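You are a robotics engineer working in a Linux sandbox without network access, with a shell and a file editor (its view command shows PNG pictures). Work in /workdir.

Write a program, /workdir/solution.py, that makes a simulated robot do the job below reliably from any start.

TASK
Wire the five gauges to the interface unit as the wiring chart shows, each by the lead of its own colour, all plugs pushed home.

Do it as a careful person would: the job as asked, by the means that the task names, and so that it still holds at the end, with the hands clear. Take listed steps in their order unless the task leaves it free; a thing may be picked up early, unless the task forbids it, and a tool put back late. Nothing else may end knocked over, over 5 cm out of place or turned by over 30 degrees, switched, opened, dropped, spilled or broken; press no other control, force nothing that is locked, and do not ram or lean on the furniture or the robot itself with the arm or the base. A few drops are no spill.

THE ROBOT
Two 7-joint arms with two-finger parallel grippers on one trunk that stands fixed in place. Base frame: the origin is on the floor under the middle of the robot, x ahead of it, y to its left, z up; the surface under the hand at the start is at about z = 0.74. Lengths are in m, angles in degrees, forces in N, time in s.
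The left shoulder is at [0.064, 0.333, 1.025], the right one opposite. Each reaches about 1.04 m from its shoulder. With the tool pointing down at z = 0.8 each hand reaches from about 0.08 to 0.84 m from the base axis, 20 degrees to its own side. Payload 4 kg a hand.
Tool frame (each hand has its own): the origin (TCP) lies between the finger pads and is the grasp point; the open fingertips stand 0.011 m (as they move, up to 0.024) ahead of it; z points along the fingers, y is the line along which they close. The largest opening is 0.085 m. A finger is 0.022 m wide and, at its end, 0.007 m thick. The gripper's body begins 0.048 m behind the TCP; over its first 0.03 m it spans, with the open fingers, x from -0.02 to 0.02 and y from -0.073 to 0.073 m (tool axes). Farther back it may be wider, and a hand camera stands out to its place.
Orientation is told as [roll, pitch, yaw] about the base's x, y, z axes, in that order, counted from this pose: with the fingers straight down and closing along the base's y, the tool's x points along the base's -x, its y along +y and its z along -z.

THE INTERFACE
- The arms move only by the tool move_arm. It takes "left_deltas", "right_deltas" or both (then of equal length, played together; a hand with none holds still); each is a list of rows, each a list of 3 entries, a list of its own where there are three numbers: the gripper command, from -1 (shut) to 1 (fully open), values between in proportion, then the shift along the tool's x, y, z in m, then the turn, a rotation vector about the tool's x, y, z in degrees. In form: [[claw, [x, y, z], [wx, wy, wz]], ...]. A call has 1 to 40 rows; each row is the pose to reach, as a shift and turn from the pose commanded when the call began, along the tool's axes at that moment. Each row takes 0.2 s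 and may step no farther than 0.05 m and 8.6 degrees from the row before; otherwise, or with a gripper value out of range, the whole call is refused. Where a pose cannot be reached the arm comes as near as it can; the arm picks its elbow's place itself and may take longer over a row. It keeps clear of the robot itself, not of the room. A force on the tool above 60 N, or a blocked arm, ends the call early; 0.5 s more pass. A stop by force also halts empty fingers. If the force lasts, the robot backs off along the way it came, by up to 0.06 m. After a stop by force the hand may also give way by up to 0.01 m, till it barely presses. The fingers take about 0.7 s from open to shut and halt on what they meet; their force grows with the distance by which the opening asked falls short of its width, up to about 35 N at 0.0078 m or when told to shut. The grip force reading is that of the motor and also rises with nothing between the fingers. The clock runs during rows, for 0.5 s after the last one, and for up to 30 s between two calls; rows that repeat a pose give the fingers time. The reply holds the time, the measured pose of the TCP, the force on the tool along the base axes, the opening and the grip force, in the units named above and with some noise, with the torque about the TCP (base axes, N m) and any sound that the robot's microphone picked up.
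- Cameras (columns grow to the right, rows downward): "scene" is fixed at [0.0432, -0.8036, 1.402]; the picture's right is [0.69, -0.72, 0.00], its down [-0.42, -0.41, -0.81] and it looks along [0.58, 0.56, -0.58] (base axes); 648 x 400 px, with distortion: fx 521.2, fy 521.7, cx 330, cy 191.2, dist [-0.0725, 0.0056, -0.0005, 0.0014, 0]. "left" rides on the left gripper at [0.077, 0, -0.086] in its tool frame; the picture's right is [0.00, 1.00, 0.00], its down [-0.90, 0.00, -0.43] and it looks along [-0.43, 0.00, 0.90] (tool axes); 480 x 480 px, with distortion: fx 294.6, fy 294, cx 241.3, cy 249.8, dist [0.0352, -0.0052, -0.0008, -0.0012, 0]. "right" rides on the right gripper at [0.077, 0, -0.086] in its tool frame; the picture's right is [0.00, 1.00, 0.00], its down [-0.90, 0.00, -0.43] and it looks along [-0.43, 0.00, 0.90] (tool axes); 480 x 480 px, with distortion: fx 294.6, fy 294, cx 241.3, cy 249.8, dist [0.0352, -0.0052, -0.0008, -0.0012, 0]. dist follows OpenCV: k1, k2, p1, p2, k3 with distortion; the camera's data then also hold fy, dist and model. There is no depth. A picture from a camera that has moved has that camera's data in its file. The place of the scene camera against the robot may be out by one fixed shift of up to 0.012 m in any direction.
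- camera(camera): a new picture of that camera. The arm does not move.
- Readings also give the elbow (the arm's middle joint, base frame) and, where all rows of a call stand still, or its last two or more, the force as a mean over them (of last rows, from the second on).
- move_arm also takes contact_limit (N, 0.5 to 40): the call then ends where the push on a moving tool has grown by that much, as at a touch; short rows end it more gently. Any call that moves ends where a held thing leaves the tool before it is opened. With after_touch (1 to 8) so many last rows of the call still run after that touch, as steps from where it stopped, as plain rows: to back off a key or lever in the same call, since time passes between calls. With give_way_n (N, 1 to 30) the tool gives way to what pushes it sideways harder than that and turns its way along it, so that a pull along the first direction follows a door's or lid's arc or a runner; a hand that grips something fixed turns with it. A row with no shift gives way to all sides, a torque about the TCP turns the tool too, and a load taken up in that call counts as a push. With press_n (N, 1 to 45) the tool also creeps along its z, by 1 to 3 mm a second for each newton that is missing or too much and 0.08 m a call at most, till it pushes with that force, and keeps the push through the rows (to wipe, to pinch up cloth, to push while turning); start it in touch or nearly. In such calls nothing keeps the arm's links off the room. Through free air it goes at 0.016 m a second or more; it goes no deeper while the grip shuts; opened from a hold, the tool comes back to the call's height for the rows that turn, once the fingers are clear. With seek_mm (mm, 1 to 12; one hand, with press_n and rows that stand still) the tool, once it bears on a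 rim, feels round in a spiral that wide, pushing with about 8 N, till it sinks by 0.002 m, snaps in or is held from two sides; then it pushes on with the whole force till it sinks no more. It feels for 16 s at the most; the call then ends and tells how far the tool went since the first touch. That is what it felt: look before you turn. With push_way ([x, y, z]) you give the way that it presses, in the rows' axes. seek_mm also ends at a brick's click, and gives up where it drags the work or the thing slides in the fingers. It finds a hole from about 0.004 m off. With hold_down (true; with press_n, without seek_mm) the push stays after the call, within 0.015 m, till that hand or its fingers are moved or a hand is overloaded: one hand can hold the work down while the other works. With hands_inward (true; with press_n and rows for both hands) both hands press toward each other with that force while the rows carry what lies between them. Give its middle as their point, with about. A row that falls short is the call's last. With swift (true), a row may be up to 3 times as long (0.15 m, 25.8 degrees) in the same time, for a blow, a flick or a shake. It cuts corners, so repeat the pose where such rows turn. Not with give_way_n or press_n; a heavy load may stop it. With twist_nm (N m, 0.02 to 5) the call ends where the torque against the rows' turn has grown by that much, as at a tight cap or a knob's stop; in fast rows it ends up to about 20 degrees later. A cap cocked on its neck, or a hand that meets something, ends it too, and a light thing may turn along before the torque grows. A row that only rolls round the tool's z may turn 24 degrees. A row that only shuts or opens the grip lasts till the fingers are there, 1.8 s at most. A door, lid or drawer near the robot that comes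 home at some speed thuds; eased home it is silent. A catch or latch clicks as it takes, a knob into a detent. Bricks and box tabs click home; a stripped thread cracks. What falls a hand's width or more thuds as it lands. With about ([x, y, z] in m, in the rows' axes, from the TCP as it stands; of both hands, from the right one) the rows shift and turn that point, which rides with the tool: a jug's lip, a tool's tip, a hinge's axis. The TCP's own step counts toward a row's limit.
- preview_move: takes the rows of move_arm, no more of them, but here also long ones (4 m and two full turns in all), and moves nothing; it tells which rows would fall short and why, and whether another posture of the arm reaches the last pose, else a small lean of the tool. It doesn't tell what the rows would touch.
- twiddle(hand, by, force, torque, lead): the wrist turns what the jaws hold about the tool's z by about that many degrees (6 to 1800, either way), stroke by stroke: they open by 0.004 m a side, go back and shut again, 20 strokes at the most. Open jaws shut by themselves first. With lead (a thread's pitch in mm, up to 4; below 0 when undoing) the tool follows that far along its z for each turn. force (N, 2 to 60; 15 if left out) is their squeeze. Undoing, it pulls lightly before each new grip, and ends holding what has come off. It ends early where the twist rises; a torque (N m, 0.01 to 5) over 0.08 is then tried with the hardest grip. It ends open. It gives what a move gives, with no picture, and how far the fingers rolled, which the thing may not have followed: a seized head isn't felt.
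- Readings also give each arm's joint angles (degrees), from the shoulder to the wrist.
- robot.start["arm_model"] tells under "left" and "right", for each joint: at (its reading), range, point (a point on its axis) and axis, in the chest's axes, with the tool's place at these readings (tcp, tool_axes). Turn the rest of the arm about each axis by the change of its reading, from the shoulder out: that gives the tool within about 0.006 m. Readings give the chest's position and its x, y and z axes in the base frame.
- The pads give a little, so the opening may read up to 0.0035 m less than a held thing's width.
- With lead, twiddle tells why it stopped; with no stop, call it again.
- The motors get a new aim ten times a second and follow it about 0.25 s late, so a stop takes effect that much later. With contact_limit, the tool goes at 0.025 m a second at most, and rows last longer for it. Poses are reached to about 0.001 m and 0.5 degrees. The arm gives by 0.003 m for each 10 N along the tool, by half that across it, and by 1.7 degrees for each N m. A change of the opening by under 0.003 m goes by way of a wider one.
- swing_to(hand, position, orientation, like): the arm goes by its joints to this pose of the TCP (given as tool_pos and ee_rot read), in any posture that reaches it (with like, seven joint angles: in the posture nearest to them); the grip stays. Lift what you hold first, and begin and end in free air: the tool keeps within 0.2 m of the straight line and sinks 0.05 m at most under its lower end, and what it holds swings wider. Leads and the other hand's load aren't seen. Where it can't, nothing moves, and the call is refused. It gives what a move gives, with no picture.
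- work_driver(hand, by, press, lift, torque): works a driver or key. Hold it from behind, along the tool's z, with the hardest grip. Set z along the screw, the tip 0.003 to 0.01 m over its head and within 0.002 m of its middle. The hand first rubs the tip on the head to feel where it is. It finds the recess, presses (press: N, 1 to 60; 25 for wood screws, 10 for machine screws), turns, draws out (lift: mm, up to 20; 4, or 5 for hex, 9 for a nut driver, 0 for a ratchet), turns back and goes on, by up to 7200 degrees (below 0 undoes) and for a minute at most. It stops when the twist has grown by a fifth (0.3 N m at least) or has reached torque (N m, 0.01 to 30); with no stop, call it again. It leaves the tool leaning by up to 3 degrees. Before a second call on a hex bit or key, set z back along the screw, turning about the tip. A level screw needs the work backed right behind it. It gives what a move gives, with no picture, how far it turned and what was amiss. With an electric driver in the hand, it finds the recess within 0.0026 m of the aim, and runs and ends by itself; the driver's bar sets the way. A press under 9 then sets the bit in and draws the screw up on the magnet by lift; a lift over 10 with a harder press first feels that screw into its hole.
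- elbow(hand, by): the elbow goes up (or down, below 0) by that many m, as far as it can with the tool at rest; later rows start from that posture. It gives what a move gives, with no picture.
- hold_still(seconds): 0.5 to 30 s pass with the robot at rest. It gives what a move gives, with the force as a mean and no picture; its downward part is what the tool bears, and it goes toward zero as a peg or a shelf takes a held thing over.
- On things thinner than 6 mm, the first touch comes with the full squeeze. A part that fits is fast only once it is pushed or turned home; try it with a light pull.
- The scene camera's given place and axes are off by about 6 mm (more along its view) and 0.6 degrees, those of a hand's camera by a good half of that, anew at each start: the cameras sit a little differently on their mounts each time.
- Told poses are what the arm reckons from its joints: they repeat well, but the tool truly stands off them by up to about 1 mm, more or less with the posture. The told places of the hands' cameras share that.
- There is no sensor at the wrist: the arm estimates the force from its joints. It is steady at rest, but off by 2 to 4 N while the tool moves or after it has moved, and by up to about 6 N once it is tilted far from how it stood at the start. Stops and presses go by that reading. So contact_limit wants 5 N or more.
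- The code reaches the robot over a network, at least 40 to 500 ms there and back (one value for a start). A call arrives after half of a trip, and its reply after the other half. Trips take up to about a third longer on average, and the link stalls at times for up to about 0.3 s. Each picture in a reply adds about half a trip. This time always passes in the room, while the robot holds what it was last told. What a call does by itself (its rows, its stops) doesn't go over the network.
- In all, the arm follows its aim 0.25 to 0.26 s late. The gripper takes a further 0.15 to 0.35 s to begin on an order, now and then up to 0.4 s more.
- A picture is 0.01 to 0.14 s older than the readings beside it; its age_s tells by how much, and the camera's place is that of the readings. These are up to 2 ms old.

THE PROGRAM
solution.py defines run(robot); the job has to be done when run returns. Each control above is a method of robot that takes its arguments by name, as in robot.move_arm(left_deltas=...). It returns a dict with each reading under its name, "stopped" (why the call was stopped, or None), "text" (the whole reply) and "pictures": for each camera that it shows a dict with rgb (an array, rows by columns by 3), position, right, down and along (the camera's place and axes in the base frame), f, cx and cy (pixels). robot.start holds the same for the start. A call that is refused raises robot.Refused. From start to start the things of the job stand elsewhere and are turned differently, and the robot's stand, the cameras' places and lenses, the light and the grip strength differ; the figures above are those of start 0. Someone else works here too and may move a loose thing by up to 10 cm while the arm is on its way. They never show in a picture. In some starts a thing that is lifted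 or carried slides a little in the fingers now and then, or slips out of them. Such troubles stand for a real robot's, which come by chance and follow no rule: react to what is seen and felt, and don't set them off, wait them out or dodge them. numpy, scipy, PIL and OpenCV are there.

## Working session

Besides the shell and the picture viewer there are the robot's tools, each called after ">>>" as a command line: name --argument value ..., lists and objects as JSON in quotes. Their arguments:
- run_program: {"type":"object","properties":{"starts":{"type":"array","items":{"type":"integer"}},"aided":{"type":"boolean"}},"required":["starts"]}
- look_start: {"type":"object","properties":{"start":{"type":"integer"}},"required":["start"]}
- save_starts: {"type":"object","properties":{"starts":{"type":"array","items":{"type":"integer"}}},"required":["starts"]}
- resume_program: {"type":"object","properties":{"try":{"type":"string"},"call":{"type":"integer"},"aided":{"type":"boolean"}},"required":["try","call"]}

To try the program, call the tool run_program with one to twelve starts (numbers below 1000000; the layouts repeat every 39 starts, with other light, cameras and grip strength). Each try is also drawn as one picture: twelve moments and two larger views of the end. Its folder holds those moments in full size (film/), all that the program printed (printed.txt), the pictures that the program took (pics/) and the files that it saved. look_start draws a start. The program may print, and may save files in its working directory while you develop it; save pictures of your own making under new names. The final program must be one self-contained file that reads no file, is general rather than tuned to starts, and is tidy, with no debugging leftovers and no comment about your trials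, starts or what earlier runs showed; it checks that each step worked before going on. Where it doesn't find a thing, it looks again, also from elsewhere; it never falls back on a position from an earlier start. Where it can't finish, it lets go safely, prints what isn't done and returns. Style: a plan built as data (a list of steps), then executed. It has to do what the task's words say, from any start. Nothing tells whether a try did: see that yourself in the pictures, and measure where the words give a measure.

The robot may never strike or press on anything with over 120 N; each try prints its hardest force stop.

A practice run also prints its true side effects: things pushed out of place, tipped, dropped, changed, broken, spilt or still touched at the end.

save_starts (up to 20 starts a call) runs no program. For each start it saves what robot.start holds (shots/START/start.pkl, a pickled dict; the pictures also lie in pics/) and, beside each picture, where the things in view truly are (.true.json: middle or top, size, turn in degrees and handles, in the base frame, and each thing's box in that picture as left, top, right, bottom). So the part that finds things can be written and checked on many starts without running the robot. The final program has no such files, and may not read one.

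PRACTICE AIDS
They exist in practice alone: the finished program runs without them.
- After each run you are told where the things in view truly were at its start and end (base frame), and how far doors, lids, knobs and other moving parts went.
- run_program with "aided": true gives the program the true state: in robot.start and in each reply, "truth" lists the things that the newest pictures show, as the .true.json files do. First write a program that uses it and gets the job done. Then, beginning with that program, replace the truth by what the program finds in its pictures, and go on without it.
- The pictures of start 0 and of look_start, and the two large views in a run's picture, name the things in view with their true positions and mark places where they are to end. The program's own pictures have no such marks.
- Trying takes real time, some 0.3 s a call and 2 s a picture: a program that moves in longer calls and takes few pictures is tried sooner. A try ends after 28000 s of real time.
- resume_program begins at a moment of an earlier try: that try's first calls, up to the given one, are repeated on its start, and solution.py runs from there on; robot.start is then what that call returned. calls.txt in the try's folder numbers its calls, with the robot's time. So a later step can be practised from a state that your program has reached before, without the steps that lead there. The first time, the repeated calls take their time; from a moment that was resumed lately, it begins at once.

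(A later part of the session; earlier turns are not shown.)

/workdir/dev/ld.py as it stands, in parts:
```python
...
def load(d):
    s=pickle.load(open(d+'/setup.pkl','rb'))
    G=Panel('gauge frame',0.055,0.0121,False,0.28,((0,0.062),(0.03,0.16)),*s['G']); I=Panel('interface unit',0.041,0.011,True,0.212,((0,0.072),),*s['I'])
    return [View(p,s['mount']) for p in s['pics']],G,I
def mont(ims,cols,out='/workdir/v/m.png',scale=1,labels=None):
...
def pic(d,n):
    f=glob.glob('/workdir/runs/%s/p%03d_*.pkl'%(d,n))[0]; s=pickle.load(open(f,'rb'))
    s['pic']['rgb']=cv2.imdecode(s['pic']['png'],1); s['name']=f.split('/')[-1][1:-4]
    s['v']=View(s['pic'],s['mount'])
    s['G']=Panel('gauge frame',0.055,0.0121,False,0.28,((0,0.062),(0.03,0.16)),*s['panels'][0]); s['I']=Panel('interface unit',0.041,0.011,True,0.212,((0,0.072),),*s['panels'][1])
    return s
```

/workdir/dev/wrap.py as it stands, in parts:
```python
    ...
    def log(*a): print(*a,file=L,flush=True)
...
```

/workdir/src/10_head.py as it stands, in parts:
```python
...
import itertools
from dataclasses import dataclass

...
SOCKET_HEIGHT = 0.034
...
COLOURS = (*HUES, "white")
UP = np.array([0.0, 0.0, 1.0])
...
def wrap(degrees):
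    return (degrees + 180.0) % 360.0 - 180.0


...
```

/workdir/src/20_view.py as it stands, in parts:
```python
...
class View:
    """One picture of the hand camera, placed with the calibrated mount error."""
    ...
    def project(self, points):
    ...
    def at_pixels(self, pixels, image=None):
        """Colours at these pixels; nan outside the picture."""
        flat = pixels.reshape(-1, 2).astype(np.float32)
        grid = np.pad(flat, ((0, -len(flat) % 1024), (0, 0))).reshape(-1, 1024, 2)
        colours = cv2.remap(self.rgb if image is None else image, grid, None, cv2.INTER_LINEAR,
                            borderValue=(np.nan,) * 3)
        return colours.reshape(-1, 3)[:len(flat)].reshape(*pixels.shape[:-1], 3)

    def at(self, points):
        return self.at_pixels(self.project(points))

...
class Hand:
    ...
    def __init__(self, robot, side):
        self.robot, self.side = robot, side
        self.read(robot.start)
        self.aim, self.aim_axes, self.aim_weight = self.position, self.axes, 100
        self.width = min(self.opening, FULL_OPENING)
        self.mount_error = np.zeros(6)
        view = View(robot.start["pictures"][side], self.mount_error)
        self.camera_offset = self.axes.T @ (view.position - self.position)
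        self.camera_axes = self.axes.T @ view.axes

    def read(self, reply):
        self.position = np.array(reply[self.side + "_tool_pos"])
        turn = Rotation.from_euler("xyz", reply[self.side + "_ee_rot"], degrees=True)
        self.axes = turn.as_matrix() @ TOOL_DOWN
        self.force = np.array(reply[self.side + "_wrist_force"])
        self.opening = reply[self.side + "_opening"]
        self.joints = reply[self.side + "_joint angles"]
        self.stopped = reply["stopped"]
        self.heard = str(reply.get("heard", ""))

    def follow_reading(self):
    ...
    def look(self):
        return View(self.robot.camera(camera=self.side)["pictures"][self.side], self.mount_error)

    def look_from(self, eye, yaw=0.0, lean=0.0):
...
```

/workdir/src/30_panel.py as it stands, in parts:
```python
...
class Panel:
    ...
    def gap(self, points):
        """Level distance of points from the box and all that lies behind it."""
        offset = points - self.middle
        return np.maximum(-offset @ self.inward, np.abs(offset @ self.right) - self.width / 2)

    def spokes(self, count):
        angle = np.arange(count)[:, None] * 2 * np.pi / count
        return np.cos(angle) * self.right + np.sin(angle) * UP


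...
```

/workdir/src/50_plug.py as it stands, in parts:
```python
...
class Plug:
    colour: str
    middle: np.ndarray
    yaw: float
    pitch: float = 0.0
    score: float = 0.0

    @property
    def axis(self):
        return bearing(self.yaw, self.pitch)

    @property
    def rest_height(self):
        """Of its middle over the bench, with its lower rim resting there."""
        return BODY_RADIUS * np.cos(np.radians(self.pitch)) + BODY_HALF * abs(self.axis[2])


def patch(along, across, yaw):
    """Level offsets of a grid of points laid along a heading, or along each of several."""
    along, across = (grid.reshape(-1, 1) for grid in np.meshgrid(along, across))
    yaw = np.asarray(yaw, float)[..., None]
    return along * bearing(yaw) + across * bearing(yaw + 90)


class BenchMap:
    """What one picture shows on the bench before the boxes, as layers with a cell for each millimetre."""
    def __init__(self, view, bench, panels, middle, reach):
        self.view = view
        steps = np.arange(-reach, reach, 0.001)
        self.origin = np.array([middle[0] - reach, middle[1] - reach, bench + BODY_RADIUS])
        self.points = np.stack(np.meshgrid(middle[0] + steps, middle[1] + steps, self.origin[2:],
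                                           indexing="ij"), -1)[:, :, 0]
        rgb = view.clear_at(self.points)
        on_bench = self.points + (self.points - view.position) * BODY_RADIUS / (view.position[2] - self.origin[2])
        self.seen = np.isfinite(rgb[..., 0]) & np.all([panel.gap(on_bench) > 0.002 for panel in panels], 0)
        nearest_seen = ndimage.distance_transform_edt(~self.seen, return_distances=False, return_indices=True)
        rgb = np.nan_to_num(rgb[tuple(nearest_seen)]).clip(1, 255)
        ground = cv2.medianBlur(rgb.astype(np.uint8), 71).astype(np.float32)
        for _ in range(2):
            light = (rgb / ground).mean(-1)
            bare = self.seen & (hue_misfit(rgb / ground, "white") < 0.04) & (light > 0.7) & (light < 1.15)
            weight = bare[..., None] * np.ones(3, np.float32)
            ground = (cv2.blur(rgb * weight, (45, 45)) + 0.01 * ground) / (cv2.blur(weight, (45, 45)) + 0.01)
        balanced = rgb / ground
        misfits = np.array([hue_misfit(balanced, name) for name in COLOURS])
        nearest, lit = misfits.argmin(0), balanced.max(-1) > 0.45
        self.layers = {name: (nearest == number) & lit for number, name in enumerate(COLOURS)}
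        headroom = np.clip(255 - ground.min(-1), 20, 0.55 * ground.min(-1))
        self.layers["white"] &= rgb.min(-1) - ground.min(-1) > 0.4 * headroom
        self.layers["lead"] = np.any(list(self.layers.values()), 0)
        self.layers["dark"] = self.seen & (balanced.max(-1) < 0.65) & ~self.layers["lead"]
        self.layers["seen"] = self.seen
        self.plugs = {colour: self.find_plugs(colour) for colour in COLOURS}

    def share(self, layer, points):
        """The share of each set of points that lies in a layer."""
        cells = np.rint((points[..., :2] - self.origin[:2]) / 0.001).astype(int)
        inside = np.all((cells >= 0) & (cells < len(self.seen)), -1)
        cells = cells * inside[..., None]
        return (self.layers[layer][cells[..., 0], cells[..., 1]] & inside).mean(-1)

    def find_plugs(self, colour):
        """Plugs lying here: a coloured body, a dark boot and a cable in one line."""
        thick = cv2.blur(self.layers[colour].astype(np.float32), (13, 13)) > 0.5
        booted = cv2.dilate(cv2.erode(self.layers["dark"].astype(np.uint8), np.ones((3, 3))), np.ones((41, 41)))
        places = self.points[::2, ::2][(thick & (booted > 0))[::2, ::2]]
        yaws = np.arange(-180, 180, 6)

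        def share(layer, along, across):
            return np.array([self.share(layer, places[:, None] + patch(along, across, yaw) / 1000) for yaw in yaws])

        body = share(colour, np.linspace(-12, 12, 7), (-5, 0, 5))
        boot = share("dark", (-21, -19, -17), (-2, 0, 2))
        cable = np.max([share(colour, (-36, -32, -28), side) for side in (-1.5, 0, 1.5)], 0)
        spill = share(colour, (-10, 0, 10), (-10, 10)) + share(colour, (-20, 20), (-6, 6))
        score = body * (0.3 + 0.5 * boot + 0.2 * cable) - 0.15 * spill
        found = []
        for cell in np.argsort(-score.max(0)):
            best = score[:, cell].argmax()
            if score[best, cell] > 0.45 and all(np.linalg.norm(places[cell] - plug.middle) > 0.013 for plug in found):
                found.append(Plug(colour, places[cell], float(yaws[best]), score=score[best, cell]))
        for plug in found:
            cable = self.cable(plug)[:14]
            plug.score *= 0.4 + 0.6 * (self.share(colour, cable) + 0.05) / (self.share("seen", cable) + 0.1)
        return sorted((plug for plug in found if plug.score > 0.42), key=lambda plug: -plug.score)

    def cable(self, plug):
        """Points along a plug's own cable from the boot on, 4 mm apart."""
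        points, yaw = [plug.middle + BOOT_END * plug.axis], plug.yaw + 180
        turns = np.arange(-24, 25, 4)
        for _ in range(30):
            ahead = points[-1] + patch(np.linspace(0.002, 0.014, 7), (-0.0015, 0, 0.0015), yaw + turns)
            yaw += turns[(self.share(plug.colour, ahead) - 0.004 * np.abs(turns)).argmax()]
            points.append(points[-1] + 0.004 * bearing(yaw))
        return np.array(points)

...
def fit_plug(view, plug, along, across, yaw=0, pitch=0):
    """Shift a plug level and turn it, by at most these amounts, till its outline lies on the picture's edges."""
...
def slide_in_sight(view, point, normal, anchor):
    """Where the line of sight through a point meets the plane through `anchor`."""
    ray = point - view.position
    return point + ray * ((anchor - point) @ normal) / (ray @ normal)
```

View /workdir/v/m.png

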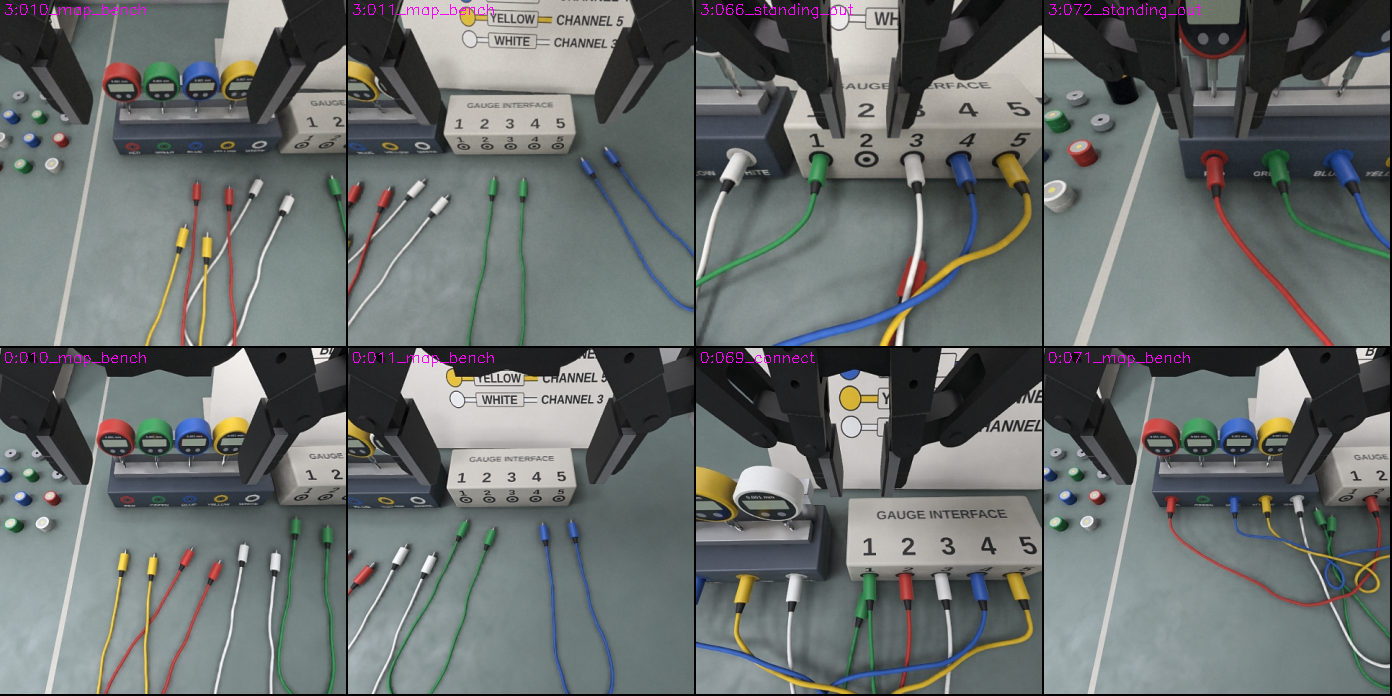

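```bash
cd /workdir && nproc; cat > dev/t_det.py <<'E'
exec(open('/workdir/dev/ld.py').read())
from multiprocessing import Pool
cv2.setNumThreads(1)
def one(f):
    d,n=f.split('/')[-2],int(f.split('/')[-1][1:4]); s=pic(d,n); v=s['v']
    if not s['truth']: return []
    wide='map_bench' in f
    mid=v.position+(0.02 if wide else 0.034,0,0)
    m=BenchMap(v,s['bench'],(s['G'],s['I']),mid,0.3 if wide else 0.15)
    T=[t for t in s['truth'] if t['name'].endswith('plug')]
    out=[]; used=set()
    for t in T:
        c=np.array(t['centre']); col=t['name'].split()[0]; p=slide_in_sight(v,c,UP,m.origin)
        near=[q for q in m.plugs[col] if np.linalg.norm(q.middle-p)<0.012]
        used|={id(q) for q in near}
        px=v.project(c)
        if c[2]>0.765 or not(30<px[0]<450 and 25<px[1]<245) or np.abs(p-mid)[:2].max()>(0.27 if wide else 0.12): continue
        ok=[q for q in near if abs(wrap(q.yaw-t['yaw']-90))<30]
        out.append((d,n,'hit' if ok else 'flip' if near else 'miss',col,c,near[0].score if near else 0,fit_plug(v,near[0],0.006,0.004,14).score if near else 0,t['tilt']))
    for col in COLOURS:
        for q in m.plugs[col]:
            if id(q) not in used: out.append((d,n,'false',col,q.middle,q.score,fit_plug(v,q,0.006,0.004,14).score,0))
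    return out
if __name__=='__main__':
    fs=[]
    for r in sys.argv[1:]:
        for d in sorted(glob.glob('/workdir/runs/%s*'%r)):
            fs+=sorted(glob.glob(d+'/p*_map_bench.pkl')+glob.glob(d+'/p*_connect.pkl')+glob.glob(d+'/p*_look_over.pkl'))[:36]
    t0=time.time(); R=sum(Pool().map(one,fs),[]); pickle.dump(R,open('/tmp/det.pkl','wb'))
    print(len(fs),time.time()-t0)
    for k in ('hit','flip','miss','false'):
        x=[r for r in R if r[2]==k]
        if x: print(k,len(x),np.percentile([r[5] for r in x],[1,10,50,90,99]).round(2),np.percentile([r[6] for r in x],[1,10,50,90,99]).round(2))
E
cat > dev/v_det.py <<'E'
exec(open('/workdir/dev/ld.py').read())
R=pickle.load(open('/tmp/det.pkl','rb')); ims=[];lab=[];seen=[]
for r in sorted(R,key=lambda r:(r[2],-r[5])):
    if r[2] in sys.argv[1].split(',') and not any(o[0]==r[0] and o[2]==r[2] and np.linalg.norm(o[4]-r[4])<0.006 for o in seen):
        seen.append(r); v=pic(r[0],r[1])['v']; c=v.project(r[4]); g=np.arange(-36,36,0.5)
        ims.append(v.at_pixels(np.dstack(np.meshgrid(g+c[0],g+c[1])))[::-1,::-1]); lab.append('%s:%d %s%s %.0f %.0f'%(r[0].split('start')[1],r[1],r[2][:2],r[3][0],r[5]*100,r[6]*100))
print(len(ims)); mont(ims[:54],9,labels=lab)
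E
python3 dev/t_det.py 012 && python3 dev/v_det.py miss,flip,false; python3 - <<'E'
import json,glob
print({t['name'] for f in glob.glob('/workdir/shots/0/pics/*.true.json') for t in json.load(open(f))['things']})
E
```

```text
2
175 51.19713544845581
hit 388 [0.58 0.78 0.93 0.97 1.11] [0.34 0.39 0.46 0.56 0.61]
flip 4 [0.97 0.97 0.97 1.76 2.07] [0.36 0.4  0.5  0.51 0.51]
miss 11 [0. 0. 0. 0. 0.] [0. 0. 0. 0. 0.]
false 72 [0.42 0.47 1.3  2.47 3.72] [0.11 0.16 0.24 0.29 0.34]
57
{'red plug', 'white lead', 'green plug', 'blue plug', 'white plug', 'blue lead', 'green lead', 'red lead', 'yellow lead', 'yellow plug'}
```

View /workdir/v/m.png

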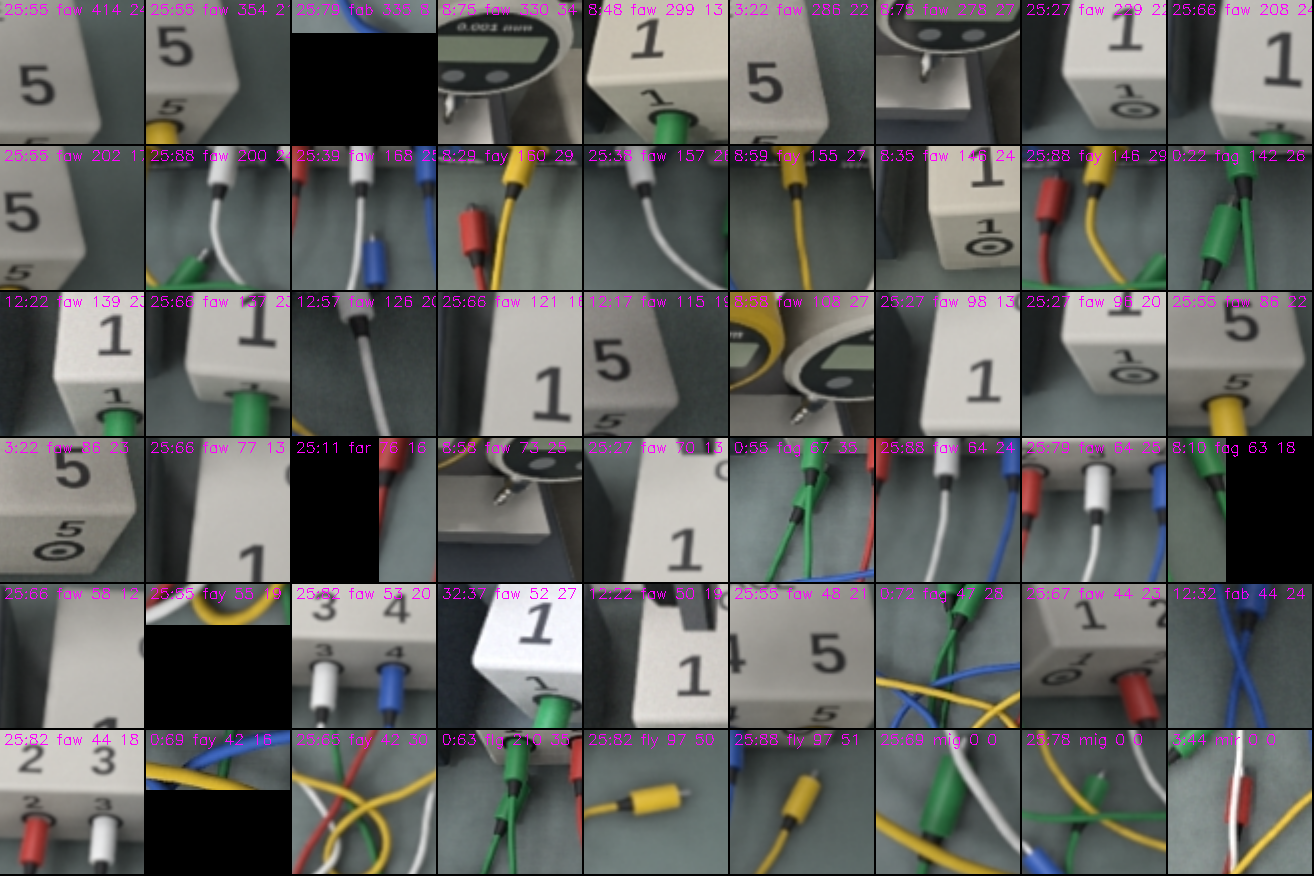

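```bash
cd /workdir && cat > dev/pushes.py <<'E'
import re,sys,glob,numpy as np
R=[]
for pat in sys.argv[1:]:
  for f in sorted(glob.glob('/workdir/runs/%s*/log.txt'%pat)):
    cur=None;tr=None;held=None
    for l in open(f):
        if 'TRUE' in l and re.search(r'2\d\.\d? *\]$',l.strip()): tr=l
        if '> sight_held (' in l: held=l
        m=re.match(r'#(\d+) (insert|push) t=\S+ (\[.*?\]) (\[.*?\]) F (\[.*?\]) o \S+(.*) J',l)
        if not m: continue
        p,r,F=[np.array(eval(m[k])) for k in (3,4,5)]
        if m[2]=='insert': cur=dict(f=f.split('/')[-2],n=m[1],p=p,F=F,s=[],tr=tr,held=held); R.append(cur)
        elif cur and not any(x[2] for x in cur['s']): cur['s'].append((round(19-1e3*(p-cur['p'])[0],1),round((cur['F']-F)[0],1),'snap' in m[6]))
R=[r for r in R if r['s']]
a=np.array([r['s'][0][:2] for r in R]); print(len(R),'first short',np.percentile(a[:,0],[0,5,50,95,100]),'F',np.percentile(a[:,1],[0,5,50,95,100]))
S=[r for r in R if r['s'][-1][2]]
a=np.array([r['s'][-1][:2] for r in S]); print(len(S),'snap short',np.percentile(a[:,0],[0,5,50,95,100]),'F',np.percentile(a[:,1],[0,5,50,95,100]))
print('max F before snap',np.percentile([max(x[1] for x in r['s'][:-1]) for r in S if len(r['s'])>1],[5,50,90,100]))
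for r in R:
    if r['s'][0][1]>9 or not r['s'][-1][2] or len(r['s'])>5:
        if 'start25' in r['f'] and '012' in r['f']: continue
        print(r['f'],r['n'],' '.join('%s/%s%s'%(x[0],x[1],'S'*x[2]) for x in r['s']))
E
python3 dev/pushes.py 012; grep -h "pop" runs/0{09,10,11}*/log.txt | cut -c1-150 | head; cat > dev/t_held.py <<'E'
exec(open('/workdir/dev/ld.py').read())
import re
E=[]
for f in sorted(glob.glob('/workdir/runs/%s*/log.txt'%sys.argv[1])):
    L=open(f).read().split('\n')
    for i,l in enumerate(L):
        if 'PIC' in l and 'sight_held' in l:
            fit=[x for x in L[i:i+6] if 'fit_plug' in x][0]; col=re.search(r'fit_plug (\w+)',fit)[1]
            tr=[x for x in L[i:i+5] if 'TRUE '+col in x]
            if not tr: continue
            tilt=float(re.search(r'(\S+) in hand',tr[0])[1]); p=float(re.search(r' p(\S+) ',fit)[1]); sc=float(re.search(r' s(\S+)$',fit)[1])
            E.append((p-(90-tilt),p,90-tilt,sc,f.split('/')[-2],l.split()[2],col))
e=np.array([x[:3] for x in E]); print(len(e),np.percentile(e,[0,5,50,95,100],axis=0).T)
for x in E:
    if abs(x[0])>4 or abs(x[2])>4: print(x)
E
python3 dev/t_held.py 012 | head -30
```

```text
84 first short [ 3.2   4.6   5.6  10.17 11.7 ] F [-0.2    3.345  6.7   16.255 21.1  ]
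58 snap short [-11.     -3.42   -0.75    0.845   2.8  ] F [ 7.    8.8  10.65 16.59 17.9 ]
max F before snap [ 4.385  6.85  13.5   19.1  ]
012_start0 183 7.1/9.2 2.8/11.2S
012_start32 65 5.0/9.6 3.1/14.8 -1.0/12.6S
012_start32 112 7.1/11.0 6.9/17.2 4.7/19.1 1.3/18.1 -6.7/8.6 -11.0/11.5S
#111 plug_in t=173.8 [0.6684, -0.1176, 0.8176] [0.0, -15.0, -0.6] F [-0.3, 0.9, 1.3] o 0.014  heard: pop pop
150 [[-31.4    -2.6     0.      3.815  40.6  ]
 [-16.2    -2.01   -0.      2.055  21.6  ]
 [-19.     -2.      0.      1.     16.   ]]
(4.4, 1.4, -3.0, 0.37, '012_start12', '40', 'red')
(-4.1, -2.1, 2.0, 0.46, '012_start25', '47', 'yellow')
(5.5, 2.5, -3.0, 0.46, '012_start25', '48', 'yellow')
(4.6, 2.6, -2.0, 0.37, '012_start25', '58', 'blue')
(-8.6, -4.6, 4.0, 0.42, '012_start25', '155', 'blue')
(22.3, 12.3, -10.0, 0.37, '012_start25', '162', 'blue')
(5.7, 2.7, -3.0, 0.43, '012_start25', '163', 'blue')
(37.9, 20.9, -17.0, 0.36, '012_start25', '169', 'blue')
(40.6, 21.6, -19.0, 0.37, '012_start25', '174', 'blue')
(-31.2, -16.2, 15.0, 0.35, '012_start25', '204', 'red')
(-31.4, -15.4, 16.0, 0.46, '012_start25', '216', 'red')
(-11.6, -5.6, 6.0, 0.45, '012_start3', '39', 'yellow')
(10.6, 8.6, -2.0, 0.4, '012_start32', '30', 'red')grep: runs/010*/log.txt: No such file or directory
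```

```bash
cd /workdir && cp -r src /workdir/dev/src_v1 && python3 - <<'E'
import re
def sub(f,a,b,cnt=1):
    s=open(f).read(); assert a in s,(f,a); open(f,'w').write(s.replace(a,b,cnt))
def cut(f,a,b,new):
    s=open(f).read(); i=s.index(a); j=s.index(b,i) if b else len(s); open(f,'w').write(s[:i]+new+s[j:])
# hand
f='src/20_view.py'
sub(f,'''        self.robot, self.side = robot, side
''','''        self.robot, self.side = robot, side
        self.snaps = self.pops = 0   # plugs heard to go home, and to come out
''')
sub(f,'''        self.heard = str(reply.get("heard", ""))
''','''        self.listen(reply)

    def listen(self, reply):
        heard = str(reply.get("heard"))
        self.snaps += heard.count("snap")
        self.pops += heard.count("pop")
''')
sub(f,'''        return View(self.robot.camera(camera=self.side)["pictures"][self.side], self.mount_error)
''','''        reply = self.robot.camera(camera=self.side)
        self.listen(reply)
        return View(reply["pictures"][self.side], self.mount_error)
''')
# panel
f='src/30_panel.py'
sub(f,'''    def spokes(self, count):''','''    def hides(self, points, eye):
        """Which points of the bench the box hides from an eye."""
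        hidden = self.gap(points) < 0.002
        for (setback, height), part in itertools.product(self.tiers, (0.5, 1.0)):
            passing = points + (eye - points) * part * height / (eye - points)[..., 2:]
            hidden |= self.gap(passing - setback * self.inward) < 0.002
        return hidden

    def top(self, margin=0.0):
        """A point for each square millimetre of the box's top and a margin round it."""
        half = self.width / 2 - 0.005 + margin
        across, along = np.meshgrid(np.arange(-half, half, 0.001), np.arange(0.004 - margin, 0.076 + margin, 0.001))
        level = self.middle + (self.tiers[0][1] - SOCKET_HEIGHT) * UP
        return level + across[..., None] * self.right + along[..., None] * self.inward

    def moved(self, right, inward, turn):
        return replace(self, middle=self.middle + right * self.right + inward * self.inward, yaw=self.yaw + turn)

    def spokes(self, count):''')
open(f,'a').write('''def follow_panel(view, panel, print_on_top):
    """Place the panel where the print on its top is seen now; gives how far it has moved, or None if not seen."""
    grey = cv2.GaussianBlur(view.rgb, (0, 0), 0.7)

    def top_of(box, margin=0.0):
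        return np.nan_to_num(view.at_pixels(view.project(box.top(margin)), grey).mean(-1))

    def likeness(box, margin=0.0):
        return cv2.matchTemplate(print_of(top_of(box, margin)), print_on_top, cv2.TM_CCOEFF_NORMED)

    turns = np.arange(-30, 31, 2)
    scores = np.array([likeness(panel.moved(0, 0, turn), 0.12) for turn in turns])
    turn, along, across = np.unravel_index(scores.argmax(), scores.shape)
    rough = panel.moved(0, 0, turns[turn]).moved(across / 1000 - 0.12, along / 1000 - 0.12, 0)
    fit = optimize.minimize(lambda change: -likeness(rough.moved(*change)).max(), np.zeros(3), method="Nelder-Mead",
                            options={"initial_simplex": np.eye(4, 3) * (0.001, 0.001, 1), "maxfev": 120})
    if -fit.fun < 0.5:
        return None
    before, found = panel.top(), rough.moved(*fit.x)
    panel.middle, panel.yaw = found.middle, found.yaw
    return np.abs(panel.top() - before).max()


''')
sub(f,'''def follow_panel(view, panel, print_on_top):
    """Place the panel where the print on its top is seen now; gives how far it has moved, or None if not seen."""
    grey = cv2.GaussianBlur(view.rgb, (0, 0), 0.7)

    def top_of(box, margin=0.0):
        return np.nan_to_num(view.at_pixels(view.project(box.top(margin)), grey).mean(-1))

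    def likeness(box, margin=0.0):
        return cv2.matchTemplate(print_of(top_of(box, margin)), print_on_top, cv2.TM_CCOEFF_NORMED)
''','''def lettering(view, panel, margin=0.0):
    """The lettering on a box's top as from straight above, freed of light and shade."""
    grey = cv2.GaussianBlur(np.nan_to_num(view.at(panel.top(margin)).mean(-1)), (0, 0), 0.7) + 25
    return 1 - grey / ndimage.grey_closing(grey, 9)


def follow_panel(view, panel, known_lettering):
    """Place the panel where its lettering is seen now; gives how far it has moved, or None if it is not seen."""
    def likeness(box, margin=0.0):
        return cv2.matchTemplate(lettering(view, box, margin), known_lettering, cv2.TM_CCOEFF_NORMED)
''')
sub('src/10_head.py','from dataclasses import dataclass','from dataclasses import dataclass, field, replace')
# plugs
f='src/50_plug.py'
cut(f,'''
    @property
    def rest_height''','''

def patch''','')
sub(f,'''np.all([panel.gap(on_bench) > 0.002 for panel in panels], 0)''','''~np.any([panel.hides(on_bench, view.position) for panel in panels], 0)''')
sub(f,'''balanced.max(-1) > 0.45
''','''self.seen & (balanced.max(-1) > 0.45)
''')
sub(f,'''cells[..., 1]] & inside).mean(-1)''','''cells[..., 1]] * inside).mean(-1)''')
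cut(f,'''    def find_plugs''','''    def cable(self''','''    def find_plugs(self, colour):
        """Plugs lying here, perhaps under other leads: a coloured body, a dark boot and a cable in one line."""
        own, covered = self.layers[colour], self.layers["lead"] & ~self.layers[colour]
        self.layers["body"] = own + 0.7 * covered
        self.layers["boot"] = self.layers["dark"] + 0.5 * covered + 0.2 * own
        thick = cv2.blur(own.astype(np.float32), (13, 13)) > 0.35
        booted = cv2.dilate(cv2.erode(self.layers["dark"].astype(np.uint8), np.ones((2, 2))), np.ones((41, 41)))
        solid = cv2.blur(self.layers["lead"].astype(np.float32), (11, 11)) > 0.8
        places = self.points[::2, ::2][(thick & solid & (booted > 0))[::2, ::2]]
        yaws = np.arange(-180, 180, 6)

        def share(layer, along, across):
            return np.array([self.share(layer, places[:, None] + patch(along, across, yaw) / 1000) for yaw in yaws])

        body = share("body", np.linspace(-12, 12, 7), (-5, 0, 5))
        body *= np.minimum(share(colour, np.linspace(-12, 12, 7), (-5, 0, 5)) / 0.5, 1)
        boot = share("boot", (-21, -19, -17), (-2, 0, 2))
        cable = np.max([share("body", (-36, -32, -28), side) for side in (-1.5, 0, 1.5)], 0)
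        spill = share(colour, (-10, 0, 10), (-10, 10)) + share(colour, (-20, 20), (-6, 6))
        score = body * (0.3 + 0.5 * boot + 0.2 * cable) - 0.15 * spill
        found = []
        for cell in np.argsort(-score.max(0)):
            best = score[:, cell].argmax()
            if score[best, cell] > 0.45 and all(np.linalg.norm(places[cell] - plug.middle) > 0.013 for plug in found):
                found.append(Plug(colour, places[cell], float(yaws[best]), score=score[best, cell]))
        for plug in found:
            cable = self.cable(plug)[:14]
            plug.score *= 0.4 + 0.6 * (self.share("body", cable) + 0.07) / (self.share("seen", cable) + 0.1)
        return sorted((plug for plug in found if plug.score > 0.42), key=lambda plug: -plug.score)

''')
E
sed -i 's/if abs(wrap(q.yaw-t\[.yaw.\]-90))<30\]/if abs(wrap(q.yaw-t["yaw"]-90))<30 or q.score>0.9]/' dev/t_det.py; python3 dev/t_det.py 012 && python3 dev/v_det.py miss,flip,false
```

```text
175 46.11333870887756
hit 401 [0.66 0.85 0.94 0.98 0.98] [0.3  0.38 0.46 0.56 0.61]
miss 2 [0. 0. 0. 0. 0.] [0. 0. 0. 0. 0.]
false 101 [0.42 0.44 0.48 0.56 0.6 ] [0.14 0.22 0.29 0.35 0.39]
67
```

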